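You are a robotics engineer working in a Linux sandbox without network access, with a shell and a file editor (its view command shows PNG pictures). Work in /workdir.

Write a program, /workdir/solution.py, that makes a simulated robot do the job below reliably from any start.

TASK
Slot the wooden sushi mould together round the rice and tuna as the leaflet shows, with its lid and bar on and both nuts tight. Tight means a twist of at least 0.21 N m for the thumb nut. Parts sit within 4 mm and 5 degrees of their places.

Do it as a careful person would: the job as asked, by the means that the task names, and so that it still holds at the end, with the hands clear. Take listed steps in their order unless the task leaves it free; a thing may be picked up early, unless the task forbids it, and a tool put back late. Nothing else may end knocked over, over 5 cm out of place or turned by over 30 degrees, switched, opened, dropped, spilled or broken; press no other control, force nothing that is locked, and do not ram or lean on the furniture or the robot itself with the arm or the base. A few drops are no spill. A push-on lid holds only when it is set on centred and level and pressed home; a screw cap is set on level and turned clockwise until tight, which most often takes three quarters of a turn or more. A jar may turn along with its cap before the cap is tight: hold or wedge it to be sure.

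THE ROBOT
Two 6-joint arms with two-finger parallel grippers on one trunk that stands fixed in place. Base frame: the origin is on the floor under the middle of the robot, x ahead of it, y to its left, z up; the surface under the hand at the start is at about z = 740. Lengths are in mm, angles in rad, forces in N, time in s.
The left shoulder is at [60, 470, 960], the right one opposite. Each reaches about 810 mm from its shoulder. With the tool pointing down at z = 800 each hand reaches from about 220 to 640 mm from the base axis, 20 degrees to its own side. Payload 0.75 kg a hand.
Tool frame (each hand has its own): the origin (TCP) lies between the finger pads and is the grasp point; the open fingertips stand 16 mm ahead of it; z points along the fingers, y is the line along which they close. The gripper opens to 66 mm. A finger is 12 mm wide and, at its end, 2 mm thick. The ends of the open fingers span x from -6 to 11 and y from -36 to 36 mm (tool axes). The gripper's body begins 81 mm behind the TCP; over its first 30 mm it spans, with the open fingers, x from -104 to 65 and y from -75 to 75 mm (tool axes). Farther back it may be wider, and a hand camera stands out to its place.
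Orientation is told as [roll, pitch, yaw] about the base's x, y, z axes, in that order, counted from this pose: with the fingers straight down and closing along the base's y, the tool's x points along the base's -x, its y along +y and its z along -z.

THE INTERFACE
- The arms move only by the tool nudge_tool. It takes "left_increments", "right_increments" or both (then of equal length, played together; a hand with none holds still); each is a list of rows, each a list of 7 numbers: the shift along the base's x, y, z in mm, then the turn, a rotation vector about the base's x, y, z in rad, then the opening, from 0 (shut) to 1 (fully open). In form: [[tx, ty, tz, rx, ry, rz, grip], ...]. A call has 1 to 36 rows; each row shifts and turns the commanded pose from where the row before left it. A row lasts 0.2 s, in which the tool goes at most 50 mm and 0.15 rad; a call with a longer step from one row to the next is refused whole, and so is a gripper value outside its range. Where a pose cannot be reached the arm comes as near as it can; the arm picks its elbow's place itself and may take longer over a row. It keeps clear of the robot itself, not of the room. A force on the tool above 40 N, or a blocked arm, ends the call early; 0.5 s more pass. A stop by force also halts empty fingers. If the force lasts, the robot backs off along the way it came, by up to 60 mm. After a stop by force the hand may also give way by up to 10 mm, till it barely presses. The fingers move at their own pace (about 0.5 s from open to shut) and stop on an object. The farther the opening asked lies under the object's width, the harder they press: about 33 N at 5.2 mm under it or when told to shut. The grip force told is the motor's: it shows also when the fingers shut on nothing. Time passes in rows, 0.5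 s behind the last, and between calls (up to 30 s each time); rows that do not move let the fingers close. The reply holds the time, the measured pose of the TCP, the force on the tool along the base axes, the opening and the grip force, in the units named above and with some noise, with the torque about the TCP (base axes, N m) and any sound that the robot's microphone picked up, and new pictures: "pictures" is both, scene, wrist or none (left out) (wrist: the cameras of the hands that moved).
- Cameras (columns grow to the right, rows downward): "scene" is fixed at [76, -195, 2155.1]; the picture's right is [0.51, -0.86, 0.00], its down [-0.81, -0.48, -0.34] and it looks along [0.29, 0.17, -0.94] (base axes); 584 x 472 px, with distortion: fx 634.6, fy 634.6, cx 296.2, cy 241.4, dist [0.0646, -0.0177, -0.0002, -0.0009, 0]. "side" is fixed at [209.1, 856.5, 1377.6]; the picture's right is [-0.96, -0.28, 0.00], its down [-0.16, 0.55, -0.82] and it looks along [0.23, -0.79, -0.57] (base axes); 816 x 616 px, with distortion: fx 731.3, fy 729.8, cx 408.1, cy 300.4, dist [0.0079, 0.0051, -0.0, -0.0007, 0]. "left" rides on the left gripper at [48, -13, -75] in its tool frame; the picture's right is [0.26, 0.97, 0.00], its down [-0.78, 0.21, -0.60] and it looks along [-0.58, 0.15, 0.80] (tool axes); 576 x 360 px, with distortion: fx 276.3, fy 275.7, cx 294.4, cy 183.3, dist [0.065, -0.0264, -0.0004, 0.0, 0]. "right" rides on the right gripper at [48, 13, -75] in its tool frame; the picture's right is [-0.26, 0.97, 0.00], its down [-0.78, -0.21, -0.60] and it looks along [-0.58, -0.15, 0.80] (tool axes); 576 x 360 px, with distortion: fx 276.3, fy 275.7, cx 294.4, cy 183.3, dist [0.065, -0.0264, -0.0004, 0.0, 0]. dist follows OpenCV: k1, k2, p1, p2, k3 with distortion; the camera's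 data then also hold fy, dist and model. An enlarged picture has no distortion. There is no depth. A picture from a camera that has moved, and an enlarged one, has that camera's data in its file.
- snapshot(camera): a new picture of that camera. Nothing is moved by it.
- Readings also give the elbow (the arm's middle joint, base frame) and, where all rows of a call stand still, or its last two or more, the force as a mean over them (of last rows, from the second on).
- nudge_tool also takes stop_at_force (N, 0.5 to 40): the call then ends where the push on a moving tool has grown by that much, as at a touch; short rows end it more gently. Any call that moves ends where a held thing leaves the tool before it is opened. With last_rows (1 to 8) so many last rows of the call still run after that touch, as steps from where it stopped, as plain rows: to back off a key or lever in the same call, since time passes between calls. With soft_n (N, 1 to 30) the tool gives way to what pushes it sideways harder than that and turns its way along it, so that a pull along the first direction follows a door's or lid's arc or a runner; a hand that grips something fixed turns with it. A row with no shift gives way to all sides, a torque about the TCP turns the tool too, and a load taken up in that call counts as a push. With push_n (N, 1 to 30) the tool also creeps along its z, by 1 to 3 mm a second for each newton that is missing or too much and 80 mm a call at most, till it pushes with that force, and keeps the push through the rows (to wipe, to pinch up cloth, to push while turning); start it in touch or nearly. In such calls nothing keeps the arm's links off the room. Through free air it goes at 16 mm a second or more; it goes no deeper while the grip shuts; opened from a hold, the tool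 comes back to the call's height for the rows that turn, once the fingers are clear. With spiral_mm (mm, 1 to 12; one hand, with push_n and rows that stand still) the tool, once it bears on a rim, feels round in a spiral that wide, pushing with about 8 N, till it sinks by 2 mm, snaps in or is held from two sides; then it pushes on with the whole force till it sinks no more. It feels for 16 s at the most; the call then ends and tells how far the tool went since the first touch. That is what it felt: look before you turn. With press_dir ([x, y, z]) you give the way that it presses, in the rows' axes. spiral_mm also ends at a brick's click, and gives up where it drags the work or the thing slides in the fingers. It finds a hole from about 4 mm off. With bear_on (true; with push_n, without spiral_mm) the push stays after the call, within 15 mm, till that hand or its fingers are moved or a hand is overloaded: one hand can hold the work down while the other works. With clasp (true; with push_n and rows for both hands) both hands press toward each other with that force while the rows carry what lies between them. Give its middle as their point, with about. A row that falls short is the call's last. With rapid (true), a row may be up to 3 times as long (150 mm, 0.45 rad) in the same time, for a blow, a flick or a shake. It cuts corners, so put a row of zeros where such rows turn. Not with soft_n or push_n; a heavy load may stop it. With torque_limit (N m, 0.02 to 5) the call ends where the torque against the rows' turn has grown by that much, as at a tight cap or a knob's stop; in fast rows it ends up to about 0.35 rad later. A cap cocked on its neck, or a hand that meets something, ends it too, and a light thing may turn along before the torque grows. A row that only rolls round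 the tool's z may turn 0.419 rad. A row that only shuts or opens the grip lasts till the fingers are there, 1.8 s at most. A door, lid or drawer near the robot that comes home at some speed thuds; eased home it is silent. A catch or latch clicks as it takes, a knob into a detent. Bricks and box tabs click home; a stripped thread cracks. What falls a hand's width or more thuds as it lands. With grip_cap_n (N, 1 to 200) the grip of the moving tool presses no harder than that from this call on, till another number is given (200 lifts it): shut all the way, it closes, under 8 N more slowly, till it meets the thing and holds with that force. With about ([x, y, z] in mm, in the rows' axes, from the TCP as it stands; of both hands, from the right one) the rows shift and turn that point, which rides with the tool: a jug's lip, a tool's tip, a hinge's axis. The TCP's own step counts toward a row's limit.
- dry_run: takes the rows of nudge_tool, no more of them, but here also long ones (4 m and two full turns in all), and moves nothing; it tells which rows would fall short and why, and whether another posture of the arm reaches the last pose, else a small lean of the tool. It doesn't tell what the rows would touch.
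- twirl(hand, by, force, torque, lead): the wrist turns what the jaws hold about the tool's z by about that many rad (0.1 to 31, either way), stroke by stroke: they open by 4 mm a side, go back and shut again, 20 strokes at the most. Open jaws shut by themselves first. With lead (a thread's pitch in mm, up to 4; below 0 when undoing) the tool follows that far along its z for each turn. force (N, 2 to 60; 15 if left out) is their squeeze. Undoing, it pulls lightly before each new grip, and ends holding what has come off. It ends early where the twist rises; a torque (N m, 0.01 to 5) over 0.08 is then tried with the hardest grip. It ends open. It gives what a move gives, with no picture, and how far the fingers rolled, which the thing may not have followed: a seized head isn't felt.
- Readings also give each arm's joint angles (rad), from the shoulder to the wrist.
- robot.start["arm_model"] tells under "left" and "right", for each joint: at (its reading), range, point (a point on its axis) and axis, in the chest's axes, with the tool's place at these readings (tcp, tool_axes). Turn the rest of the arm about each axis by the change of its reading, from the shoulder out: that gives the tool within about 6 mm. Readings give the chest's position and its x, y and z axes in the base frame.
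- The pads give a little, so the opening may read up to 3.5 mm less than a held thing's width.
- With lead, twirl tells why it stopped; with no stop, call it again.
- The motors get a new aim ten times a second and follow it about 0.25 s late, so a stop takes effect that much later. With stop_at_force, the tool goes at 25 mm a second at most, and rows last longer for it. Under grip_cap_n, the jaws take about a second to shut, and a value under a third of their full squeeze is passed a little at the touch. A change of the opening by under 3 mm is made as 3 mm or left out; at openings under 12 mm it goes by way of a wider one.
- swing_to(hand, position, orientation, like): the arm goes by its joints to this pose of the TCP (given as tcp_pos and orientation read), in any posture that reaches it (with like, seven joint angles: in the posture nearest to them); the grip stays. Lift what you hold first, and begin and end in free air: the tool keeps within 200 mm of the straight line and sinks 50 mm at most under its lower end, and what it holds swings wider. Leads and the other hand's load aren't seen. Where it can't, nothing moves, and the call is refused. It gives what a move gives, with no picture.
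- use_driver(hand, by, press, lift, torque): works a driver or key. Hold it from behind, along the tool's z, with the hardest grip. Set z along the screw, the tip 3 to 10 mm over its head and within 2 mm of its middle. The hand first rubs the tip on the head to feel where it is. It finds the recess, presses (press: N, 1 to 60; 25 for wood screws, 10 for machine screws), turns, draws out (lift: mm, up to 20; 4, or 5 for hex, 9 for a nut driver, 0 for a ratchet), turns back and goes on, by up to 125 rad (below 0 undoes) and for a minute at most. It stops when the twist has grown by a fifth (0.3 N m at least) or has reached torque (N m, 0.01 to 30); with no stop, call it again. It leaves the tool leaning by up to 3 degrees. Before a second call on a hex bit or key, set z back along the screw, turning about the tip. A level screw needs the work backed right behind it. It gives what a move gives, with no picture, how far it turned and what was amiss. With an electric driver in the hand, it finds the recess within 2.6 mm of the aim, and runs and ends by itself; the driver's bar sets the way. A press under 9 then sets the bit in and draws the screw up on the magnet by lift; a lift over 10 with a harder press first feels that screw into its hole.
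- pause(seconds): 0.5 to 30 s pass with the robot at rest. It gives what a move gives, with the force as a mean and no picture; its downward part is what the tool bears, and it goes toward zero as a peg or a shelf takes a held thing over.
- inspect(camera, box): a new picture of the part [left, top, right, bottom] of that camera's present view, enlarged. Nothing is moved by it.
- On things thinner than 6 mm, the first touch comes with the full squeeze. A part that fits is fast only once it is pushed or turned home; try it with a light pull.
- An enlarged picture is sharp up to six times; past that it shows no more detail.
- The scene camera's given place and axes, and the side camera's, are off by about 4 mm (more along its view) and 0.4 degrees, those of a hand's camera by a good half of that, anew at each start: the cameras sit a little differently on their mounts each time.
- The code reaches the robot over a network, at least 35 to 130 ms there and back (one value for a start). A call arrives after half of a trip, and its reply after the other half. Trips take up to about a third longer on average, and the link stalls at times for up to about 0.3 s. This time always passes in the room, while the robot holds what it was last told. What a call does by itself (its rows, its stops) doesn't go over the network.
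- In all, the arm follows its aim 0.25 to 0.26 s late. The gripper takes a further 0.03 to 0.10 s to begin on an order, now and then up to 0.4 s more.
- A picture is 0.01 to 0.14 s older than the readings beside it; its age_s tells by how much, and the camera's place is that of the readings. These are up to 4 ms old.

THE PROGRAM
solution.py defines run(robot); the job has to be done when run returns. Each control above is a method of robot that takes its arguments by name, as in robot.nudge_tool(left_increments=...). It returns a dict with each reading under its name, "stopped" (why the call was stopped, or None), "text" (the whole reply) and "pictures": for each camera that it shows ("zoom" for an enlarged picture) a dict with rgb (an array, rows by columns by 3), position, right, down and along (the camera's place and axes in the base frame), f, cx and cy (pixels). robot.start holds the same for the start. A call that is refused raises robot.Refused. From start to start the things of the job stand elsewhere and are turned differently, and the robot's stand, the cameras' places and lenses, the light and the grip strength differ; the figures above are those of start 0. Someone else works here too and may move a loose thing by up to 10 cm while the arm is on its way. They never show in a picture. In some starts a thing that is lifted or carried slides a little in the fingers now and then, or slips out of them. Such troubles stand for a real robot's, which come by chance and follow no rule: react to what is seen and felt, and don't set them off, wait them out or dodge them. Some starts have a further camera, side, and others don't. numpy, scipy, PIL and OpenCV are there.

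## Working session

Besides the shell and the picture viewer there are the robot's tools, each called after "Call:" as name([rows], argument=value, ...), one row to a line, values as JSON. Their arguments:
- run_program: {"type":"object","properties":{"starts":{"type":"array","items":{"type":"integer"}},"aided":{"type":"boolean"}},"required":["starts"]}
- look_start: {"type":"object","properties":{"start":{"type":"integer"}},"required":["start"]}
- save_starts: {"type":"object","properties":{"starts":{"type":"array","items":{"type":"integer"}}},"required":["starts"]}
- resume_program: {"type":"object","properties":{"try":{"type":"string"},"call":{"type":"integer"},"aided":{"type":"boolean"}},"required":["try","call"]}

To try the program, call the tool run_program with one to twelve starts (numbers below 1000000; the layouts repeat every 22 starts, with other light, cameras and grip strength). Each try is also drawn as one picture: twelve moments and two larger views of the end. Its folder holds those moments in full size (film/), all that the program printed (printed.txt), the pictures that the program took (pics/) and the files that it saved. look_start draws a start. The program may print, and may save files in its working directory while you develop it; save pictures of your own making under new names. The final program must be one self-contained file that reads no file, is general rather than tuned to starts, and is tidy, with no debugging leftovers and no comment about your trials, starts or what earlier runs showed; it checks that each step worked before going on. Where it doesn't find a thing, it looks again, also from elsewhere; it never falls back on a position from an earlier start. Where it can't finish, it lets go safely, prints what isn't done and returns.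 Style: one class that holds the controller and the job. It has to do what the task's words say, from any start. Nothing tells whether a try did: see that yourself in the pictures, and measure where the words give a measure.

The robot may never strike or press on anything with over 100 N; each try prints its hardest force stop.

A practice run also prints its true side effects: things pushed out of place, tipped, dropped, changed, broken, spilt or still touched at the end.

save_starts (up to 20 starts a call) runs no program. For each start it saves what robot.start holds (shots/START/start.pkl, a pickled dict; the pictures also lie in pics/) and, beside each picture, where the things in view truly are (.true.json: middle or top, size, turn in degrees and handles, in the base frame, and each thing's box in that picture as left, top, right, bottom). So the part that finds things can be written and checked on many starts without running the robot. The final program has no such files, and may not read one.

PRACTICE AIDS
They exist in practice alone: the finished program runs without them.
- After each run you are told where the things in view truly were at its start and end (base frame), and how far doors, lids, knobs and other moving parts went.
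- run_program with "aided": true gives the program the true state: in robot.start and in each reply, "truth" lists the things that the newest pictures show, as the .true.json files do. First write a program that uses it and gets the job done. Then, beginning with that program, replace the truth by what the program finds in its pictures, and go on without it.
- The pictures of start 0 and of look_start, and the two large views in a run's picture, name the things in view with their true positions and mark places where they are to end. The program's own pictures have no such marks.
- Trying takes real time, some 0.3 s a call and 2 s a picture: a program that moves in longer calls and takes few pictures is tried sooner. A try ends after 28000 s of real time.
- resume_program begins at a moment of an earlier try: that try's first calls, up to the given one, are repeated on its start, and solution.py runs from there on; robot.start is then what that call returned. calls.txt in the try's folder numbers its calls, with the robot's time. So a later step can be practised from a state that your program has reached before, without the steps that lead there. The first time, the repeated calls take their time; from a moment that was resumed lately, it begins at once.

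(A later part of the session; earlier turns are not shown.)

```bash
cd /workdir; cat dev/src/c_models.py dev/src/d_estimate.py
```

```text
# ------------------------------------------------------------------ the parts (origin under the middle, x lengthwise)

POST, STUD_TOP = 126.0, 132.0


def slotted(length, slot, slot_side):
    """A wall with two cross slots, cut from above (slot_side 1) or from below (-1)."""
    spine, teeth = ((0, 24.5), (24.5, 50)) if slot_side > 0 else ((25.5, 50), (0, 25.5))
    tooth = length / 2 - slot - 6.6
    return solid([block(length, 12, *spine), block(2 * slot - 13.2, 12, *teeth)]
                 + [block(tooth, 12, *teeth, x=side * (length - tooth) / 2) for side in (-1, 1)])


def mould_base():
    pieces = [block(290, 130, 0, 2), block(288, 127, 2, 19.8, bevel=1.5), block(159, 49, 17, 28, bevel=1.5)]
    for side in (-1, 1):
        pieces += [block(120, 10, 17, 27.5, y=43 * side, bevel=1.5), block(28, 80, 17, 27.3, x=POST * side, bevel=1),
                   rod(17, 27.3, 96, POST * side), rod(8, 96, STUD_TOP, POST * side, bevel=1)]
    return solid(pieces)


def food(width):
    return {'rice': solid([block(155, width - 0.5, 0, 24, bevel=5)], creased=False, rough=1.0),
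            'tuna': solid([block(76, width, 0, 11, bevel=2)], rough=0.4)}


SQUEEZED = food(44.4)
MODELS = {
    'base': mould_base(),
    **food(46),
    'long wall': slotted(220, 86, 1),
    'end wall': slotted(110, 31, -1),
    'lid': solid([block(157, 48, 0, 14, bevel=1.5), block(70, 24, 11, 32, bevel=1.5)]),
    'bar': solid([block(290, 26, 0, 14)], [rod(9.6, 0, 14, POST * side) for side in (-1, 1)]),
    'nut': solid([rod(24, 0, 5), rod(30, 3.8, 14.8), rod(28.2, 10, 16)], [rod(8.4, 0, 16)]),
    'board': solid([block(800, 300, 0, 9, bevel=2)]),
}
CLIPS = {kind: solid([block(12, 6, 0, 6, x=span * x, y=9.5 * y) for x, y, _ in SIGNS[::2]])
         for kind, span in (('long wall', 55), ('end wall', 47))}
# How a part looks from above, largest first: its colour against the table's, the height of its widest face,
# and the turns about its length (in quarters) in which it may lie.
LOOKS = {kind: Record(colour=np.array(colour), top=top, lies=lies) for kind, (colour, top, lies) in {
    'board': ((-0.7, -0.27, -0.57), 9, [0]), 'base': ((0.45, -0.11, -0.13), 20, [0]),
    'bar': ((-0.58, 0.09, -0.05), 14, [0, 1]), 'rice': ((0.75, -0.22, -0.44), 24, [0, 1]),
    'lid': ((0.3, -0.1, -0.08), 14, [0, 2, 1, 3]), 'long wall': ((0.55, -0.12, -0.17), 50, [0, 1, 3]),
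    'end wall': ((-0.04, 0.14, 0.14), 50, [0, 1, 3]), 'tuna': ((-0.65, 0.75, 0), 11, [0]),
    'nut': ((-0.85, 0.06, 0.7), 16, [0, 2, 1, 3])}.items()}
# Where the fingers take an upright part: how far from its middle at most, and what counts as far; its width
# there, the lowest place for their tips and the top; and how hard they squeeze (N). A part that has fallen
# over is taken by its body, so far aside that the other hand can take it from there.
HOLDS = {kind: Record(**dict(zip(('reach', 'lever', 'width', 'low', 'top', 'squeeze', 'body', 'aside'), values)))
         for kind, values in {
             'rice': (20, 6, 46, 9, 24, 4, 24, 25), 'tuna': (12, 20, 46, 2.5, 11, 4, 11, 20),
             'long wall': (60, 15, 12, 40, 50, 200, 50, 40), 'end wall': (36, 7, 12, 35, 50, 200, 50, 17),
             'lid': (24, 20, 24, 19, 32, 200, 14, 50), 'bar': (120, 15, 26, 3, 14, 200, 14, 40),
             'nut': (0, 1, 30, 4, 16, 200, 16, 0)}.items()}


def seat_at(kind, place, entry, fit, slack=8.0, lead=(0, 0, 25), spin=0.0, floor=0.0, clear=0):
    """A part's place on the base.

    It comes by way of lead and is aligned within fit while it is clear of all; at the height of entry it
    begins to go in, and it has to end within slack. The fingertips stay above the floor.
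    """
    return Record(kind=kind, goal=pose(place, Z * spin), entry=entry, hover=max(entry, clear) + 4, fit=fit,
                  slack=slack, lead=np.array(lead), floor=floor)


# The leaflet's steps, in their order.
SEATS = [seat_at('rice', (0, 0, 28), 0, 0.9, 1.8),
         *[seat_at('tuna', (38.8 * side, 0, 52), 0, 0.9, 2.2, (8 * side, 0, 25)) for side in (1, -1)],
         *[seat_at('long wall', (0, 31 * side, 20), 8, 0.7, 2.2, lead=(0, 12 * side, 40), floor=64.5) for side in (1, -1)],
         *[seat_at('end wall', (86 * side, 0, 20), 25, 0.8, spin=np.pi / 2, floor=66, clear=50) for side in (-1, 1)],
         seat_at('lid', (0, 0, 63), 7, 0.8, 3.0),
         seat_at('bar', (0, 0, 96), 36, 0.7),
         *[seat_at('nut', (POST * side, 0, 117), 15, 0.7) for side in (-1, 1)]]
# How far down a nut is screwed, the wrist's roll to each side in a stroke, and the twist that counts as tight,
# with a margin for the wrist's friction.
THREAD, STROKE, TIGHT = 7.0, 2.7, 0.32
# What it costs to put a part down and take it anew, beside the costs of awkward grasps.
DETOUR = 6.0
# The shares of a part's edges that pictures have to bear out for it to count as found, and for the search to end.
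FAIR, SURE = 0.5, 0.64
# How many setbacks in one step end the job.
PATIENCE = 6
# How a part may shift unseen: lying on the table and when let go (in its own axes), and held (in the hand's).
NUDGED, SETTLED, SLID = spread((7, 7, 1), (1, 1, 4)), spread(4, 3), spread((5, 0.5, 5), (1, 7, 1))
# How the base may slide on the table while a part is worked into it.
JOLTED = spread((2.5, 2.5, 0), (0, 0, 0.8))
# The table under the board with the leaflet leaning behind it (in the board's frame), and the robot's own deck.
DESK = solid([block(1600, 1000, -40, 0),
              wedge(np.array([[230 * x, 400 if y > 0 else 270 + 100 * z, 135 + 135 * z] for x, y, z in SIGNS], float))])
DECK = solid([block(500, 1200, 600, 825, x=-65)])


# ------------------------------------------------------------------ the arms

DOWN = np.diag([-1.0, 1.0, -1.0])
JOINTS = [0, 1, 3, 4, 5, 6]
FULL_GAP = 66.0
# How far each joint trails its command for friction and for the arm's weight, and the run it needs to slide evenly (rad).
FRICTION, SAG, RUN_UP = np.array([2.3, 14, 7.3, 2.7, 3.8, 2.2]) / 1000, np.array([0, 20, 7.5, 0, 1, 0]) / 1000, 0.012
# What the model of the arm's errors leaves unexplained.
WANDER = spread(0.6, 0.15)
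FINGERTIP = np.array([3.8, 0.0, 15.7])
# Sections through a finger: tool z, least and greatest x, inner and outer face beyond half the gap.
FINGER = np.array([[15.7, -1.2, 8.7, 0.0, 1.8], [-22, -14.0, 15.9, 3.4, 19.2],
                   [-50, -24, 29, 6, 28], [-81, -27, 26, 6, 28]])
HAND_BODY = solid([block(70, 150, -115, -81, x=-10), block(70, 44, -150, -83, x=-69),
                   block(30, 54, -112, -81, x=50), block(70, 54, -215, -115, x=-5)])
LINK = solid([block(90, 100, -45, 345)])
# The wrist in the tool's frame, how far from the shoulder it may go, and the elbow's least bend.
WRIST, STRETCH, LEAST_BEND = np.array([0, 0, -199.7]), 592.0, 0.31
# How much wider than a part the fingers open to take it, and to let it go.
OPENING, RELEASE = 16, 5


@functools.lru_cache(maxsize=None)
def fingers(gap, blunt=0.0):
    """Both fingers at this opening, less so many mm of the tips, which may brush what is near."""
    sections = FINGER.copy()
    sections[0] += blunt * (FINGER[1] - FINGER[0]) / (FINGER[0, 0] - FINGER[1, 0])
    return solid([wedge(np.array([[ends[z][1 + x], side * (gap / 2 + ends[z][3 + y]), ends[z][0]]
                                  for x, y, z in SIGNS.clip(0)]))
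                  for ends in zip(sections, sections[1:]) for side in (-1, 1)], creased=False)


def pinch(place, spin, pitch, roll=0.0):
    """A hand from above with its TCP at this place; pitch turns it about its closing line, roll across that."""
    return pose(place, Z * spin) @ pose(turn=X * roll) @ pose(turn=Y * pitch) @ pose(turn=DOWN)


def rank(part):
    return list(LOOKS).index(part.name)


def spins(kind):
    """The turns about its upright that leave a part looking the same."""
    count = 16 if kind == 'nut' else 2
    return np.arange(count) * 2 * np.pi / count


@functools.lru_cache(maxsize=None)
def grasps(kind, quarters=0):
    """Ways to take a part that lies so: the hand's pose in its frame before and after the fingers square it."""
    hold, found = HOLDS[kind], []
    pitches, rolls = np.linspace(-0.75, 0.75, 11), (0, -0.1, 0.1, -0.2, 0.2, -0.3, 0.3, -0.45, 0.45)
    frame, width, top, turns = np.eye(4), hold.width, hold.top, spins(kind)
    lows, shifts = {hold.low, top - 5.5 if 'wall' in kind else hold.low}, np.unique(np.linspace(-hold.reach, hold.reach, 9))
    if quarters:
        width, top = np.roll((round(MODELS[kind].size[1]), hold.body), quarters).tolist()
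        frame = pose(Z * hold.body / 2, -X * quarters * np.pi / 2) @ pose(-Z * top / 2)
        lows, shifts = {max(top - 16, 3), top - 6}, {0, -hold.aside, hold.aside, -hold.reach, hold.reach}
        turns = (0, np.pi) if quarters % 2 else turns
    elif kind == 'nut':
        pitches, rolls = np.linspace(-1.5, 1.5, 21), (0,)
    for spin, pitch, roll, shift, low in itertools.product(turns, pitches, rolls, shifts, lows):
        height, tips = low + 2.5 * abs(pitch) + abs(roll) * (width + OPENING) / 2, FINGERTIP
        if roll and height + abs(roll) * width / 2 > top - 2:
            continue
        if kind == 'nut' and not quarters:
            height, tips = 9.5, FINGERTIP * (min(abs(pitch) / 0.3, 1), 0, 1) - 5.5 * Z
        askew, square = (frame @ pinch((shift, 0, height), spin, pitch, each) @ pose(-tips) for each in (roll, 0))
        cost = 4 * pitch ** 2 + 15 * abs(roll) + abs(shift) / hold.lever + 9 * (low > min(lows))
        found += [Record(askew=askew, square=square, pitch=pitch, roll=roll, width=width, quarters=quarters,
                         aside=abs(shift) >= hold.aside, gap=width + opening, cost=cost + OPENING - opening)
                  for opening in ((OPENING,) if roll else (OPENING, OPENING // 2))]
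    return found


def within_reach(hand):
    """A hand's pose in its shoulder's frame, shifted level as far as the arm's length demands."""
    wrist = apply(hand, WRIST)
    excess = norm(wrist[:2]) - np.sqrt(max(STRETCH ** 2 - wrist[2] ** 2, 0))
    return pose(-max(excess, 0) * unit(wrist * (1, 1, 0))) @ hand


def forward(chain, angles):
    """The tool's pose, its steps per joint turn (in its own axes), and the joints' places."""
    frame, axes, places = np.eye(4), [], []
    for axis, point, turn in zip(chain.axes, chain.points, angles - chain.home):
        axes.append(frame[:3, :3] @ axis)
        places.append(apply(frame, point))
        rotation = cv2.Rodrigues(axis * turn)[0]
        frame = frame @ pose(point - rotation @ point, rotation)
    frame, axes, places = frame @ chain.tool, np.array(axes), np.array(places)
    return frame, np.r_[(np.cross(axes, frame[:3, 3] - places) @ frame[:3, :3]).T, (axes @ frame[:3, :3]).T], places


def solve(chain, frame, angles=None):
    """The joint angles that bring the tool to the pose, or as near as they can."""
    angles = (chain.home if angles is None else angles).copy()
    scale = np.repeat((1.0, 200.0), 3)
    for _ in range(40):
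        reached, jacobian, _ = forward(chain, angles)
        jacobian = jacobian * scale[:, None]
        step = np.linalg.solve(jacobian.T @ jacobian + np.eye(6), jacobian.T @ (offset(reached, frame) * scale))
        angles += step * min(1.0, 0.4 / (np.abs(step).max() + 1e-12))
        angles[2] = max(angles[2], chain.limits[2, 0])
        if np.abs(step).max() < 1e-5:
            break
    angles[5] = wrap(angles[5])
    return angles


# ------------------------------------------------------------------ the controller and the job

class MouldBuilder:
    """Assembles the sushi mould.

    One Kalman filter holds the poses of all parts and cameras and the errors of the arms' joints.
    Every picture corrects it through the parts' edges, and every move is planned from it.
    """

    def __init__(self, robot):
        self.robot, self.reply = robot, robot.start
        self.random = np.random.default_rng(0)
        self.state, self.doubt = np.zeros(0), np.zeros((0, 0))
        self.lost = [self.add_node(kind, None, np.eye(4), spread(0, 0), model=MODELS[kind], seat=None, done=False,
                                   doubtful=False, failures=0)
                     for kind in LOOKS for _ in range(max(1, sum(seat.kind == kind for seat in SEATS)))]
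        self.parts, self.clips, (self.board, self.base) = [], [], self.lost[:2]
        self.calibrated, self.tries = False, collections.Counter()
        self.board.rest, self.base.rest = pose(turn=-Z * np.pi / 2), pose(turn=Z * np.pi / 2)
        self.left, self.right = self.arms = [self.add_arm(name) for name in ('left', 'right')]
        self.scene = self.add_camera('scene', None, spread((3, 3, 6), 0.3))

    # -------------------------------------------------------------- what is known

    def add_unknowns(self, doubt):
        slot = slice(len(self.state), len(self.state) + len(doubt))
        self.state, self.doubt = np.r_[self.state, np.zeros(len(doubt))], np.pad(self.doubt, (0, len(doubt)))
        self.doubt[slot, slot] = doubt
        return slot

    def add_node(self, name, parent, rest, doubt, **more):
        return Record(slot=self.add_unknowns(doubt), name=name, parent=parent, rest=rest, chain=None, **more)

    def add_camera(self, name, arm, doubt):
        lens = make_view(self.robot.start['pictures'][name])
        lens.image = lens.rgb = None
        return self.add_node(name, arm, inverse(arm.reading) @ lens.frame if arm else lens.frame, doubt, lens=lens)

    def add_arm(self, name):
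        model = self.reply['arm_model'][name]
        home, points, axes, limits = (np.array(model[key])[JOINTS] for key in ('at', 'point', 'axis', 'range'))
        shoulder = points[1]
        stand = self.add_node('stand', None, pose(shoulder + self.reply['chest position']), spread(4, 0.4))
        arm = self.add_node(name, stand, np.eye(4), WANDER, side=np.sign(shoulder[1]), grip=1.0, held=None, grasp=None)
        tool = pose(model['tcp'] - shoulder, Rotation.from_matrix(np.transpose(model['tool_axes'])).as_matrix())
        arm.chain = Record(home=home, points=points - shoulder, axes=unit(axes), limits=limits, tool=tool)
        arm.bias = self.add_unknowns(np.diag([0.02, 0.02, 0.02, 0.05, 0.05, 0.04]) ** 2)
        self.read(arm)
        arm.shoulder = stand.rest[:3, 3]
        arm.trim, arm.way = -SAG, np.ones(6)
        self.lose_track(arm)
        arm.camera = self.add_camera(name, arm, spread(2.2, 0.25))
        return arm

    def read(self, arm):
        """Takes over the arm's readings from the last reply."""
        turn = Rotation.from_euler('xyz', self.reply[arm.name + '_orientation']).as_matrix()
        arm.reading, arm.gap = pose(self.reply[arm.name + '_tcp_pos'], turn @ DOWN), self.reply[arm.name + '_finger_gap']
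        arm.angles = solve(arm.chain, inverse(arm.parent.rest) @ arm.reading,
                           np.array(self.reply[arm.name + '_joint angles'])[JOINTS])

    def locate(self, node):
        """A node's pose, and how it steps (in its own axes) with each unknown."""
        if node is None:
            return np.eye(4), np.zeros((6, len(self.state)))
        frame, steps = self.locate(node.parent)
        if node.chain:
            tool, jacobian, _ = forward(node.chain, node.angles + self.state[node.bias])
            frame, steps = frame @ tool, carried(tool) @ steps
            steps[:, node.bias] += jacobian
        own = moved(node.rest, self.state[node.slot])
        steps = carried(own) @ steps
        steps[:, node.slot] += np.eye(6)
        return frame @ own, steps

    def where(self, node):
        return self.locate(node)[0]

    def relation(self, one, two):
        """The second node's pose in the frame of the first, and its steps."""
        (first, first_steps), (second, second_steps) = self.locate(one), self.locate(two)
        frame = inverse(first) @ second
        return frame, second_steps - carried(frame) @ first_steps

    def loosen(self, node, doubt):
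        self.doubt[node.slot, node.slot] += doubt

    def jolt(self, share=1.0):
        """Allows for the base's sliding on the table, and its parts' shifting, while something is worked into it."""
        self.loosen(self.base, JOLTED * share)
        for part in self.parts:
            self.loosen(part, SETTLED / 100 * share * part.done)

    def attach(self, part, parent):
        """From now on the part moves with this parent."""
        change = np.eye(len(self.state))
        part.rest, change[part.slot] = self.relation(parent, part)
        part.parent, self.state[part.slot] = parent, 0
        self.doubt = change @ self.doubt @ change.T

    def place(self, part, parent, frame, doubt):
        """Forgets where the part was, and takes it to have this pose on this parent."""
        part.parent, part.rest, self.state[part.slot] = parent, frame, 0
        self.doubt[part.slot] = self.doubt[:, part.slot] = 0
        self.loosen(part, doubt)

    def relations(self, camera, parts):
        frames, steps = zip(*(self.relation(camera, part) for part in parts))
        return frames, np.concatenate(steps)

    def correct(self, camera, parts, fit, doubt):
        """Takes fitted poses into the filter; doubt is what the fit started from."""
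        steps, before = self.relations(camera, parts)[1], self.state
        gain = self.doubt @ steps.T @ np.linalg.inv(doubt)
        for _ in range(3):
            miss = np.concatenate([offset(*pair) for pair in zip(self.relations(camera, parts)[0], fit.frames)])
            self.state = before + gain @ (miss + steps @ (self.state - before))
        doubt = self.doubt + gain @ (fit.doubt - doubt) @ gain.T
        self.doubt = (doubt + doubt.T) / 2

    # -------------------------------------------------------------- looking

    def arm_solids(self, arm, angles=None, jaws=None):
        """The fingers, the hand's body, the forearm and the upper arm as (solid, pose), now or at these readings."""
        stand = self.where(arm.parent)
        tool, _, places = forward(arm.chain, (arm.angles if angles is None else angles) + self.state[arm.bias])
        hand, places = stand @ moved(tool, self.state[arm.slot]), apply(stand, places)
        solids = [(jaws or fingers(round(arm.gap)), hand), (HAND_BODY, hand)]
        for start, end in (places[[2, 4]], places[[1, 2]]):
            along = unit(end - start)
            side = unit(np.cross(along, Z) + 1e-6 * Y)
            solids.append((LINK, pose(start, np.c_[np.cross(side, along), side, along])))
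        return solids

    def blockers(self, camera):
        """What may hide an edge from this camera: (owner, solid, inverse pose, margin)."""
        found = [(part, part.model, self.where(part), -0.2) for part in self.parts if part is not self.board]
        for arm in self.arms:
            solids = self.arm_solids(arm)
            found += [(arm, *solids[0], 1.2)] if arm is camera.parent else [(arm, *each, 4.0) for each in solids]
        return [(owner, model, inverse(frame), margin) for owner, model, frame, margin in found]

    def in_view(self, view, camera, part, edges, blockers):
        """Which of these points of the part lie in the picture, with nothing in front of them."""
        points, frame = apply(self.where(part), edges[:, :3]), self.where(camera)
        shown, points = in_picture(view, apply(inverse(frame), points)), points + 2 * unit(frame[:3, 3] - points)
        for owner, model, back, margin in blockers:
            if owner is not part:
                shown[shown] = ~hides(model, apply(back, frame[:3, 3]), apply(back, points[shown]), margin)
        return shown

    def visible_edges(self, view, camera, part, blockers):
        """The part's edges that this picture should show, some pixels apart."""
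        frame = self.relation(camera, part)[0]
        edges = outline(part.model, inverse(frame)[:3, 3])
        edges = edges[self.in_view(view, camera, part, edges, blockers)]
        ends = [project(view, apply(frame, edges[:, :3] + reach * edges[:, 3:6])) for reach in (0, SPACING)]
        return edges[np.diff(np.cumsum(norm(ends[1] - ends[0])) // 5, prepend=0) > 0]

    def whole_edges(self, view, camera, part):
        """The visible edges of a part and of all that is fitted to it, as if they were one solid's."""
        blockers = self.blockers(camera)
        found = self.visible_edges(view, camera, part, blockers)
        for each in self.parts:
            if each.parent is part and each.done:
                edges, frame = self.visible_edges(view, camera, each, blockers), self.relation(part, each)[0]
                found = np.r_[found, np.c_[apply(frame, edges[:, :3]), edges[:, 3:6] @ frame[:3, :3].T,
                                           edges[:, 6] + found[:, 6].max(initial=0) + 1, edges[:, 7] + 0.3]]
        return found

    def match(self, view, camera, parts, edges):
        """Fits these parts together; takes in those that the picture bears out, and returns them."""
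        while parts:
            frames, steps = self.relations(camera, parts)
            doubt = steps @ self.doubt @ steps.T + block_diag(*[spread(0.1, 0.05)] * len(parts))
            fit = fit_edges(view, frames, edges, doubt, self.random)
            self.note(view, camera, parts, frames, edges, fit)
            # The base and what is on it stand or fall together.
            mould = np.array([len(each) * (self.base in (part, part.parent)) for part, each in zip(parts, edges)])
            good = (fit.support > 0.45) | [part is self.base for part in parts]
            good &= (mould == 0) | (fit.support @ mould > 0.43 * mould.sum())
            if good.all():
                self.correct(camera, parts, fit, doubt)
                break
            parts, edges = (list(itertools.compress(each, good)) for each in (parts, edges))
        return parts

    def examine(self, view, camera, parts):
        """Fits all of these parts that show well enough; returns those found, and those missed."""
        blockers = self.blockers(camera)
        edges = [self.visible_edges(view, camera, part, blockers) for part in parts]
        shown = [len(each) >= 15 for each in edges]
        parts, edges = (list(itertools.compress(each, shown)) for each in (parts, edges))
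        found = self.match(view, camera, parts, edges)
        return found, [part for part in parts if part not in found]

    def find_fingertips(self, arm, view):
        """Learns how the camera sits on the open hand."""
        tips = self.add_node('fingertips', arm, np.eye(4), spread(0.05, 0.01), model=fingers(FULL_GAP))
        edges = self.visible_edges(view, arm.camera, tips, [])
        return self.match(view, arm.camera, [tips], [edges[edges[:, 2] > -15]])

    def note(self, *a):
        pass

    def log(self, *a):
        pass

    def film(self, *a):
        pass

    def photograph(self, camera, points=None):
        """A new picture, enlarged round these points."""
        lens = camera.lens
        middle, half = lens.size / 2, lens.size / 2
        if points is not None:
            pixels = project(lens, apply(inverse(self.where(camera)), points)).clip(0, lens.size)
            half = half * np.clip((np.ptp(pixels, axis=0) / lens.size).max() + 0.03, 1 / 6, 1)
            middle = ((pixels.min(0) + pixels.max(0)) / 2).clip(half, lens.size - half)
        box = [int(each) for each in (*(middle - half), *(middle + half))]
        return make_view(self.robot.inspect(camera=camera.name, box=box)['pictures']['zoom'])

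    def corners(self, parts, margin=0):
        return np.concatenate([apply(self.where(part), part.model.box + margin * SIGNS) for part in parts])

    def reconsider(self, view, camera, part, doubt):
        """Whether the picture shows the part; None if too little of it is in view.

        The part is taken to have shifted, within this doubt, if that fits clearly better.
        """
        edges = [self.whole_edges(view, camera, part)]
        if len(edges[0]) < 15:
            return None
        frames, steps = self.relations(camera, [part])
        known = steps @ self.doubt @ steps.T + spread(0.1, 0.05)
        stayed, shifted = (fit_edges(view, frames, edges, known + doubt * share, self.random) for share in (0.01, 1))
        self.note(view, camera, [part], frames, edges, stayed)
        self.note(view, camera, [part], frames, edges, shifted)
        if (part.parent is self.board and part.name not in ('base', 'nut') and max(stayed.support, shifted.support) < 0.7
                and self.displaced(part, [(camera, view)])):
            return False
        if shifted.support[0] < max(0.5, stayed.support[0] + 0.15) or len(edges[0]) < 30:
            if part.parent is not camera.parent or camera is self.scene:
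                self.match(view, camera, [part], edges)
            return bool(stayed.support[0] > 0.45)
        self.loosen(part, doubt)
        self.correct(camera, [part], shifted, known + doubt)
        self.loosen(part, doubt / 30)
        return True

    def look(self, camera, points=None):
        """Corrects all parts by a new picture; returns those that it should show and doesn't."""
        return self.examine(self.photograph(camera, points), camera, self.parts)[1]

    def sight(self, camera, part, doubt, points=None):
        """Corrects all parts by a new picture; tells whether it shows this one, which may have shifted."""
        view = self.photograph(camera, points)
        self.examine(view, camera, [each for each in self.parts if part not in (each, each.parent)])
        return self.reconsider(view, camera, part, doubt)
```

```bash
cd /workdir; cat dev/src/d_search.py dev/src/e_motion.py
```

```text
    # -------------------------------------------------------------- searching

    def free_pixels(self, view, camera):
        """The pixels that show the table or the board, for all that is known."""
        frame, pixels = self.where(camera), np.dstack(np.meshgrid(*(np.arange(2, size, 4) for size in view.size)))
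        rays = np.dstack([(pixels - view.centre) / view.f, np.ones(pixels.shape[:2])]).reshape(-1, 3) @ frame[:3, :3].T
        points = frame[:3, 3] + rays * (TABLE + 1 - frame[2, 3]) / rays[:, 2:].clip(max=-0.01)
        solids = [(model, back, margin + 1) for owner, model, back, margin in self.blockers(camera)
                  if owner.parent not in self.lost] + [(DECK, np.eye(4), 0)]
        solids += [(DESK, inverse(lifted(self.where(self.board), -15)), 0)] if self.board in self.parts else []
        hidden = np.any([hides(model, apply(back, frame[:3, 3]), apply(back, points), margin)
                         for model, back, margin in solids], 0)
        return cv2.resize(1 - hidden.reshape(pixels.shape[:2]).astype(np.float32), tuple(view.size))

    def relief(self, *but):
        """The height of all that is known over each cell of the table, but for these parts."""
        heights = np.zeros(GRID.shape[:2], np.float32)
        for model, frame in self.obstacles(*but):
            corners = apply(frame, model.box)[:, :2]
            near = ((GRID >= corners.min(0)) & (GRID <= corners.max(0))).all(-1)
            heights[near] = np.maximum(heights[near], tops(model, frame, GRID[near]))
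        return heights

    def overview(self, camera):
        """Corrects the known parts by a new picture of the table, and returns it."""
        points = np.array([[x, y, TABLE] for x in (190, 740) for y in (-600, 600)]) if camera is self.scene else None
        view = self.photograph(camera, points)
        self.examine(view, camera, [part for part in self.parts if part.parent not in self.lost])
        view.frame, view.free = self.where(camera), self.free_pixels(view, camera)
        return view

    def clues(self, view, part):
        """Where the colours of an overview may show the part."""
        look, last, found = LOOKS[part.name], heading(self.where(part)[:, 0]), []
        pixels = view.free * likeness(view, view.frame, view.free, look.colour)
        for quarters in look.lies:
            length, width, height = part.model.size[[0, 2, 1] if quarters % 2 else [0, 1, 2]]
            cells = from_above(view, view.frame, pixels, (height if quarters else look.top) + 5 * (part is not self.board))
            found += [Record(score=score * (0.8 if quarters and part.name != 'nut' else 1), place=np.array([x, y, TABLE]),
                             turn=last + wrap(turn - last, np.pi), quarters=quarters, scatter=7)
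                      for score, x, y, turn in blots(cells, length, width, part.name == 'nut' and quarters % 2 == 0)]
        found.sort(key=lambda clue: -clue.score)
        self.log('  clues', part.name, [(round(float(c.score), 2), c.place[:2].round().tolist(), c.quarters) for c in found[:4]])
        return [clue for clue in found[:6] if clue.score > max(0.14, 0.5 * found[0].score)]

    def restings(self, part, clues, views):
        """Unlike poses in which the part may rest near the clues: their own, then others as the colours favour them."""
        model, look, count = part.model, LOOKS[part.name], 1200 // len(clues)
        starts = [[*clue.place, clue.quarters * np.pi / 2, 0, clue.turn] for clue in clues]
        for clue, start in zip(clues, list(starts)):
            more = start + self.random.standard_normal((count, 6)) * (*[clue.scatter] * 3, 0.35, 0.1, 2 * clue.scatter / model.size[0])
            starts += list(more + np.outer(self.random.choice(look.lies, count) - clue.quarters, np.r_[0 * X, X * np.pi / 2]))
        starts, relief = np.array(starts), -widened(-self.relief(part, *(each for each in self.parts if each.parent is part)), CELL)
        frames = settle(model, starts[:, :3], Rotation.from_euler('xyz', starts[:, 3:]).as_matrix(), relief, self.random)
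        turns, middles, scores = frames[:, :3, :3], frames[:, :3] @ (*model.middle, 1), np.zeros(len(frames))
        points = 0.85 * (model.stuff - model.middle) @ turns.transpose(0, 2, 1) + middles[:, None]
        for view in views:
            colours = sample(likeness(view, view.frame, view.free, look.colour), project(view, apply(inverse(view.frame), points)))
            scores += (colours.mean(1) - 0.2).clip(0) * (np.abs(unit(view.frame[:3, 3] - middles[0]) @ turns) @ (1 / model.size))
        scores[:len(clues)] = np.inf
        marks = np.stack([middles * (1, 1, 3), turns[..., 0] * (1, 1, 3) * (model.size[0] - model.size[1]) / 2, 70 * turns[..., 2]], 1)
        left = np.array([lie(frame) in look.lies for frame in frames])
        for index in np.argsort(-scores, kind='stable'):
            if left[index]:
                left &= norm(marks - marks[index]).max(1) > 15
                yield frames[index]

    def lying(self, part, frame, lean=0.0):
        """A guess that the part lies about so, as (parent, pose there, doubt); the more it leans, the less sure."""
        lean = max(lean, min(0.25 * np.arccos(np.abs(frame[2, :3]).max().clip(max=1)) + 0.08 * bool(lie(frame)), 0.12))
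        middle, half = apply(frame, part.model.middle), part.model.size[0] / 2
        across = carried(inverse(pose(middle, Z * heading(frame[:, 0]))) @ frame)
        turns = 0.01 + np.array([lean, lean * min(40 / half, 1), np.clip(6 / half, 0.05, 0.12)])
        doubt = across @ spread((7, 5, 0.5 + 20 * lean), np.degrees(turns)) @ across.T
        return self.board, inverse(self.where(self.board)) @ frame, doubt

    def weigh(self, part, sights):
        """Corrects the part by each of these pictures in turn; returns the share of its edges that they bear out."""
        borne, shown = 0, 10
        for camera, view in sights:
            edges = [self.whole_edges(view, camera, part)]
            if len(edges[0]) >= 15:
                frames, steps = self.relations(camera, [part])
                doubt = steps @ self.doubt @ steps.T + spread(0.1, 0.05)
                fit = fit_edges(view, frames, edges, doubt, self.random)
                borne, shown = borne + fit.support[0] * len(edges[0]), shown + len(edges[0])
                if borne < 0.36 * shown:
                    break
                if fit.support[0] > 0.4:
                    self.correct(camera, [part], fit, doubt)
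        return borne / shown

    def trial(self, part, guess, sights):
        """What these pictures make of a guess at the part's pose. What is known stays as it is."""
        kept = self.state.copy(), self.doubt.copy(), part.parent, part.rest
        self.place(part, *guess)
        merit = self.weigh(part, sights)
        frame, steps = self.relation(part.parent, part)
        found = Record(merit=merit, guess=(part.parent, frame, steps @ self.doubt @ steps.T), frame=self.where(part), sights=sights)
        self.state, self.doubt, part.parent, part.rest = kept
        return found

    def sights(self, cameras, points):
        return [(camera, self.photograph(camera, points)) for camera in cameras]

    def search_near(self, part, clues, view, closely):
        """The best find near these clues from an overview; looking closely, both hands' cameras help."""
        cameras, views = [self.scene], [view]
        if closely:
            for arm in sorted(self.arms, key=lambda each: norm(each.shoulder - clues[0].place)):
                self.look_from(arm, clues[0].place + 40 * Z)
            cameras, views = cameras + [arm.camera for arm in self.arms], views + [self.overview(arm.camera) for arm in self.arms]
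        if part is self.board:
            frames = [level(part.model, clue.place, clue.turn) for clue in clues]
            guesses = [(None, frame, spread((20, 20, 2), (0.2, 0.2, 3))) for frame in frames]
        else:
            frames = list(itertools.islice(self.restings(part, clues, views), 200 if closely else 10))
            guesses = [self.lying(part, frame, 0.08 * closely) for frame in frames]
        if part.parent:
            seats = [self.where(self.base) @ seat.goal for seat in SEATS if seat.kind == part.name and not self.occupant(seat)]
            guesses[:0] = [self.lying(part, frame, 0.1) for frame in (self.where(part), *seats)
                           if norm(frame[:2, 3] - clues[-1].place[:2]) < 80]
        points = np.concatenate([apply(frame, part.model.box + 20 * SIGNS) for frame in frames[:40]])
        sights, finds = self.sights(cameras, points), []
        for guess in guesses:
            finds.append(self.trial(part, guess, sights))
            best = max(finds, key=lambda find: find.merit)
            if best.merit > SURE and (len(finds) > 15 if closely else not lie(best.frame)):
                break
        self.log('  searched', len(finds), finds.index(best), np.sort([find.merit for find in finds])[::-1][:6].round(2).tolist())
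        if part is not self.board:
            # Long edges fit nearly as well if the part is shifted along them, and so does its other side.
            middle = pose(part.model.middle)
            others = [pose(X * part.model.size[0] * share) for share in (-0.2, -0.1, 0.1, 0.2)]
            others.append(middle @ pose(turn=X * np.pi) @ inverse(middle))
            finds += [self.trial(part, self.lying(part, best.frame @ other, 0.04 * closely), sights)
                      for other in others if lie(best.frame @ other) in LOOKS[part.name].lies]
        return max(finds, key=lambda find: find.merit)

    def search(self, part, clues, view, closely):
        """Follows up the clues to a lost part, the best first, and takes the best find if it will do."""
        finds = []
        while clues and not any(find.merit > SURE for find in finds):
            best = max(clues, key=lambda clue: clue.score)
            near = [clue for clue in clues if norm(clue.place - best.place) < 30 + clue.scatter + best.scatter]
            clues = [clue for clue in clues if clue not in near]
            finds.append(self.search_near(part, near, view, closely))
            finds[-1].worth = finds[-1].merit + best.score / 3
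            self.log('  find', finds[-1].merit, best.score, apply(finds[-1].frame, part.model.middle), finds[-1].frame[:3, 2].round(2).tolist())
        found = max((find for find in finds if find.merit > FAIR), key=lambda find: find.worth, default=None)
        if found:
            self.place(part, *found.guess)
            self.weigh(part, found.sights[:1])
            self.lost.remove(part)
            self.parts, part.doubtful = sorted([*self.parts, part], key=rank), not closely and lie(found.frame) > 0
            self.log('FOUND', part.name, 'closely' * closely, apply(self.where(part), part.model.middle), 'merit', found.merit, 'up', self.where(part)[:3, 2].round(2).tolist(), self.versus(part))
            self.film(part)

    def displaced(self, part, sights):
        """Whether the pictures fit the part clearly better when it is shifted along its length."""
        stays, *others = (self.trial(part, self.lying(part, self.where(part) @ pose(X * part.model.size[0] * share)), sights).merit
                          for share in (0, -0.1, 0.1, -0.2, 0.2, -0.3, 0.3, -0.4, 0.4))
        self.log('  displaced?', stays, np.round(others, 2).tolist())
        return max(others) > max(stays + 0.08, FAIR)

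    def versus(self, *a):
        pass

    def lose(self, part):
        self.log('LOST', part.name)
        self.attach(part, self.board)
        self.parts.remove(part)
        part.seat, part.done = None, False
        self.lost = sorted([*self.lost, part], key=rank)

    # -------------------------------------------------------------- moving

    def other(self, arm):
        return self.right if arm is self.left else self.left

    def aim(self, arm, hand, near=None):
        """The joint readings at which the hand truly has this pose."""
        local = inverse(self.where(arm.parent)) @ hand @ inverse(moved(arm.rest, self.state[arm.slot]))
        return solve(arm.chain, local, near) - self.state[arm.bias]

    def take(self, reply):
        """Takes in a move's reply; the farther a hand has gone, the less is known of its place."""
        self.reply = reply
        for arm in self.arms:
            before = arm.reading
            self.read(arm)
            gone = norm(offset(before, arm.reading) * np.repeat((1, 150), 3))
            kept = np.exp(-(gone + 15 * (gone > 0.3)) / 400)
            self.state[arm.slot] *= kept
            self.doubt[arm.slot] *= kept
            self.doubt[:, arm.slot] *= kept
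            self.loosen(arm, (1 - kept ** 2) * WANDER)

    def row(self, arm, frame):
        """The row that takes the commanded pose on to this one. The robot rounds rows to 0.1 mm and 0.01 degree."""
        shift, turn = (frame - arm.sent)[:3, 3].round(1), np.radians(np.degrees(rotvec(frame @ inverse(arm.sent))).round(2))
        arm.sent = pose(arm.sent[:3, 3] + shift, (pose(turn=turn) @ arm.sent)[:3, :3])
        return [*shift.tolist(), *turn.tolist(), arm.grip]

    def send(self, commands, **options):
        """Plays joint commands, given for each arm that moves, as rows. False if they were cut short."""
        rows = {arm: [] for arm in commands}
        for angles in zip(*commands.values()):
            ends = [forward(arm.chain, each)[0] for arm, each in zip(commands, angles)]
            steps = [offset(arm.sent, end) for arm, end in zip(commands, ends)]
            count = int(max(max(norm(step[:3]) / 46, norm(step[3:]) / 0.14) for step in steps)) + 1
            for arm, start, step in zip(commands, [arm.sent for arm in commands], steps):
                rows[arm] += [self.row(arm, moved(start, step * (index + 1) / count)) for index in range(count)]
        for first in range(0, len(rows[arm]), 36):
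            self.take(self.robot.nudge_tool(**options, **{
                arm.name + '_increments': each[first:first + 36] for arm, each in rows.items()}))
            if self.reply['stopped'] or 'out of reach' in self.reply['text']:
                for arm in commands:
                    self.lose_track(arm)
                return False
        return True

    def lose_track(self, arm):
        """After a call that ends by itself, the commanded pose is known only to be near the measured one."""
        arm.target = arm.stuck = arm.angles
        arm.sent, arm.anchored = forward(arm.chain, arm.angles)[0], False

    def anchor(self, arm):
        """In free air, sets the commanded pose to what it is taken to be."""
        frame = arm.parent.rest @ arm.sent
        self.take(self.robot.swing_to(
            hand=arm.name, position=frame[:3, 3].tolist(), like=np.insert(arm.angles, 2, 0).tolist(),
            orientation=Rotation.from_matrix(frame[:3, :3] @ DOWN).as_euler('xyz').tolist()))
        arm.anchored = True

    def commands(self, arm, path):
        """The commands that take the joints along the path in spite of their sag and friction."""
        commands = []
        for angles in path:
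            ahead = (angles - arm.stuck) * arm.way
            back = ahead < -0.002
            arm.way, arm.stuck = np.where(back, -arm.way, arm.way), np.where(back | (ahead > 0), angles, arm.stuck)
            commands.append(angles + arm.trim + arm.way * FRICTION)
            commands[-1][2] = max(commands[-1][2], LEAST_BEND)
        arm.target = path[-1]
        return commands

    def learn(self, arm, most):
        """Puts the joints' miss of their aim down to the arm's sag, up to so many rad."""
        miss = (arm.target - arm.angles).clip(-most, most)
        arm.trim = (arm.trim + miss - 0.55 * miss.clip(-0.004, 0.004)).clip(-0.1, 0.1)

    def follow(self, arm, path, learn=0.03, **options):
        """Takes the joints along a path; False if the arm was stopped."""
        done = self.send({arm: self.commands(arm, path)}, **options)
        self.learn(arm, learn * done)
        if arm.held and not self.holding(arm):
            raise Setback(f'the {arm.held.name} has slipped from the fingers')
        return done

    def line(self, arm, start, end, pace):
        """Joint angles from one set to another, with the hand's height changing evenly; pace is in mm a row."""
        first, last = (forward(arm.chain, angles)[0] for angles in (start, end))
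        swing = np.abs(end - start) @ (0.6, 0.4, 0.4, 0.6, 0.5, 0.6)
        count = int(max(norm(last[:3, 3] - first[:3, 3]), 300 * swing) / pace) + 1
        path = []
        for share in np.arange(1, count) / count:
            angles = start + share * (end - start)
            frame = forward(arm.chain, angles)[0]
            frame[2, 3] = first[2, 3] + share * (last[2, 3] - first[2, 3])
            path.append(solve(arm.chain, within_reach(frame), angles))
        return [*path, end]

    def go(self, arm, hand, pace=6.0, learn=0.03):
        """Moves the hand straight on to a true pose nearby."""
        start, end = (forward(arm.chain, angles)[0]
                      for angles in (arm.target, self.aim(arm, self.reachable(arm, hand), arm.target)))
        step = offset(start, end)
        count, path = int(max(norm(step[:3]), 150 * norm(step[3:])) / pace) + 1, [arm.target]
        for share in np.arange(1, count + 1) / count:
            path.append(solve(arm.chain, moved(start, share * step), path[-1]))
        return self.follow(arm, path[1:], learn)

    def glide(self, arm, hand, lead, learn=0.03):
        """Comes to a pose from a little way off, slowly and with every joint sliding, which lands best."""
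        end = self.aim(arm, hand, arm.angles)
        run = end - self.aim(arm, self.reachable(arm, pose(lead) @ hand), end)
        way = np.where(np.abs(run) > 0.002, np.sign(run), (1, 1, 1, -1, 1, 1))
        start = end - way * np.maximum(np.abs(run), RUN_UP)
        path = self.line(arm, arm.target, start, 10.0)
        count = max(10, round(norm(lead) / 3))
        return self.follow(arm, [*path, start, *np.linspace(start, end, count + 1)[1:]], learn)

    def wiggle(self, arm, hand, radius):
        """Circles the hand level round a pose, which works a part past the edges that it rests on."""
        turns = np.arange(1, 21) * np.pi / 4
        radii = radius * np.minimum(turns / np.pi, (turns[-1] - turns) / np.pi).clip(max=1)
        return self.follow(arm, [self.aim(arm, pose(each * np.array([np.cos(turn), np.sin(turn), 0])) @ hand, arm.target)
                                 for each, turn in zip(radii, turns)], learn=0)

    def reachable(self, arm, hand):
        """The pose, drawn toward the shoulder if it lies beyond the arm's reach."""
        stand = self.where(arm.parent)
        return stand @ within_reach(inverse(stand) @ hand)

    def obstacles(self, *but):
        """All that the arms must keep clear of, as (solid, pose)."""
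        found = [(DECK, np.eye(4))] + [(part.model, self.where(part)) for part in self.parts if part not in but]
        fixed = [(DESK, np.eye(4)), *self.clips] if self.board in self.parts else []
        return found + [(model, self.where(self.board) @ frame) for model, frame in fixed]

    def room(self, arm, angles, jaws, obstacles, load=()):
        """The arm's least clearance at these readings, with its load given as (solid, pose in the hand)."""
        solids = self.arm_solids(arm, angles, jaws)[:3]
        solids += [(model, solids[0][1] @ frame) for model, frame in load]
        return min(separation(model, other, back @ frame) - 4 * (model in (HAND_BODY, LINK))
                   for model, back in [(model, inverse(frame)) for model, frame in solids] for other, frame in obstacles)

    def low_route(self, arm, start, end):
        """Poses that take a loaded hand from one to another, as low and as seldom over other things as can be."""
        swept = np.unwrap([heading(forward(arm.chain, angles)[0][:, 1]) for angles in np.linspace(arm.angles, self.aim(arm, end), 12)])
        yaw, share = swept[-1] - swept[0], np.linspace(0, 1, 25)
        tilt = rotvec(pose(turn=-Z * yaw) @ end @ inverse(start))
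        turns = np.array([(pose(turn=Z * yaw * each) @ pose(turn=tilt * each) @ start)[:3, :3] for each in share])
        load = apply(self.relation(arm, arm.held)[0], arm.held.model.probes[::3])
        points = np.r_[load, fingers(round(arm.gap)).probes[::5], HAND_BODY.probes[::3], [WRIST]] @ turns.transpose(0, 2, 1)
        relief = widened(self.relief(arm.held), 22)

        def follow(bends):
            curves = bent(np.r_[start[:2, 3], 0], np.r_[end[:2, 3], 200], bends, len(share))
            places, stages = curves * (1, 1, 0), (curves[..., 2] / 200 * (len(share) - 1)).round().astype(int).clip(0, len(share) - 1)
            swept = points[stages] + places[..., None, :]
            ground = over(relief, swept)
            places[..., 2] = (ground - swept[..., 2]).max(-1) + 25
            falls = places[..., 2] + swept[..., :len(load), 2].min(-1) - TABLE
            risks = falls / 40 + 4 * (ground[..., :len(load)] > self.where(self.board)[2, 3] + 12).mean(-1)
            risks += ((abs(norm(swept[..., -1, :] + places * Z - arm.shoulder) - 425) - 140).clip(0) / 10) ** 2
            steps = norm(np.diff(places, axis=1)) + 100 * abs(np.diff(share[stages]) * yaw)
            return (steps * (risks[:, 1:] + risks[:, :-1])).sum(1), places, stages, steps

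        _, places, stages, steps = (each[0] for each in follow(least(lambda bends: follow(bends)[0], np.full(6, 80.0), self.random)[None]))
        places[[0, -1], 2] = np.maximum(places[[0, -1], 2], (start[2, 3], end[2, 3]))
        gone = np.r_[0, np.cumsum(norm(np.diff(places[:, :2], axis=0)) + 100 * abs(np.diff(share[stages]) * yaw))]
        places[:, 2] = (places[:, 2] - abs(gone[:, None] - gone)).max(1)
        return [pose(place, turn) for place, turn in zip(places, turns[stages])]

    def routes(self, arm, start, end):
        """Ways over the table from one pose to another, as joint angles: for a load first a low one, then ever higher ones."""
        if arm.held:
            route = [arm.angles]
            for frame in self.low_route(arm, start, end):
                route.append(self.aim(arm, self.reachable(arm, frame), route[-1]))
            if np.abs(np.diff([*route, self.aim(arm, end)], axis=0)).max() < 1:
                yield route[1:]
        for rise in range(0, 181, 30):
            height = max(start[2, 3], end[2, 3]) + rise
            up, down = (self.aim(arm, self.reachable(arm, lifted(frame, height - frame[2, 3])), near)
                        for frame, near in ((start, arm.angles), (end, self.aim(arm, end))))
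            yield [up, *self.line(arm, up, down, 25)]
            if height > 1030:
                return

    def travel(self, arm, hand):
        """Takes the hand to a pose in free air, past whatever is in the way."""
        hand, obstacles = self.reachable(arm, hand), self.obstacles(arm.held) + self.arm_solids(self.other(arm))
        load, options = [(arm.held.model, self.relation(arm, arm.held)[0])] if arm.held else [], []
        for route in self.routes(arm, self.where(arm), hand):
            options.append((min(self.room(arm, angles, None, obstacles, load) for angles in route), route))
            if options[-1][0] > 18:
                break
        room, route = max(options, key=lambda option: option[0])
        self.log('travel', arm.name, hand[:3, 3], 'room', round(room), 'try', len(options), np.array([(self.where(arm.parent) @ forward(arm.chain, q + self.state[arm.bias])[0])[:3, 3] for q in route[::4]]).round().astype(int).tolist() if arm.held else '')
        path = [arm.target]
        for angles in route:
            path += self.line(arm, path[-1], angles, 32)
        if not self.follow(arm, path[1:] + self.line(arm, path[-1], self.aim(arm, hand), 14)):
            raise Setback(f'the {arm.name} arm was stopped on its way')
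        if not arm.anchored:
            self.anchor(arm)

    def set_grip(self, arm, gap, squeeze=200):
        arm.grip = float(np.clip(gap / FULL_GAP, 0, 1))
        self.take(self.robot.nudge_tool(grip_cap_n=squeeze, **{
            arm.name + '_increments': [self.row(arm, arm.sent)] * (2 if gap else 8)}))

    def withdraw(self, arm):
        """Lifts the empty hand till its fingers have room to open fully, and opens them."""
        obstacles = self.obstacles()
        for rise in (45, 60, 75, 90):
            hand = self.reachable(arm, lifted(self.where(arm), rise))
            if self.room(arm, self.aim(arm, hand), fingers(FULL_GAP), obstacles) > 7:
                break
        self.go(arm, hand, pace=6)
        self.set_grip(arm, FULL_GAP)

    def view_pose(self, arm, target, azimuth, elevation, distance):
        """The hand's pose from which its camera sees the target just over the fingertips."""
        sight = -pose(turn=Z * azimuth)[:3, :3] @ (np.cos(elevation), 0, np.sin(elevation))
        ray = arm.camera.rest[:3, :3] @ unit(Z - 0.2 * Y)
        turn = Rotation.align_vectors([sight, unit(np.cross(Z, sight))], [ray, Y], weights=[100, 1])[0].as_matrix()
        return pose(target - sight * distance - turn @ arm.camera.rest[:3, 3], turn)

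    def stand_by(self, arm, hand):
        """Takes the open hand to this pose, unless it is there."""
        if norm(offset(self.where(arm), self.reachable(arm, hand)) * np.repeat((1, 150), 3)) > 30:
            arm.grip = 1.0
            self.travel(arm, hand)

    def look_from(self, arm, target):
        """Takes the hand to where its camera sees this point, and the scene camera still does."""
        obstacles, eye = self.obstacles() + self.arm_solids(self.other(arm)), self.where(self.scene)[:3, 3]
        options = []
        for swing, stance in itertools.product(np.linspace(-1.5, 1.5, 7), ((0.9, 330), (0.7, 450), (0.55, 600))):
            hand = self.view_pose(arm, target, heading(arm.shoulder - target) + swing, *stance)
            options.append((self.strain(arm, hand) + abs(swing) + stance[1] / 100 + self.random.random(), hand))
        for cost, hand in sorted(options, key=lambda option: option[0]):
            if cost < np.inf and self.feasible(arm, hand, FULL_GAP, obstacles, 24) and not any(
                    hides(model, apply(inverse(frame), eye), apply(inverse(frame), [target]), 50)
                    for model, frame in self.arm_solids(arm, self.aim(arm, hand))):
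                return self.stand_by(arm, hand)
        return self.park(arm)

    def park(self, arm):
        """Takes the hand back over the robot's deck, out of the scene camera's view of the table."""
        self.stand_by(arm, pinch((70, 190 * arm.side, 1010), -arm.side * np.pi / 2, 0))

    def park_both(self):
        for arm in sorted(self.arms, key=lambda each: each.side * self.where(each)[1, 3]):
            self.park(arm)

    def watch(self, arm):
        """Takes the hand to where its camera sees the other hand work at the mould."""
        self.stand_by(arm, self.view_pose(arm, apply(self.where(self.base), 60 * Z), arm.side, 0.6, 400))
```

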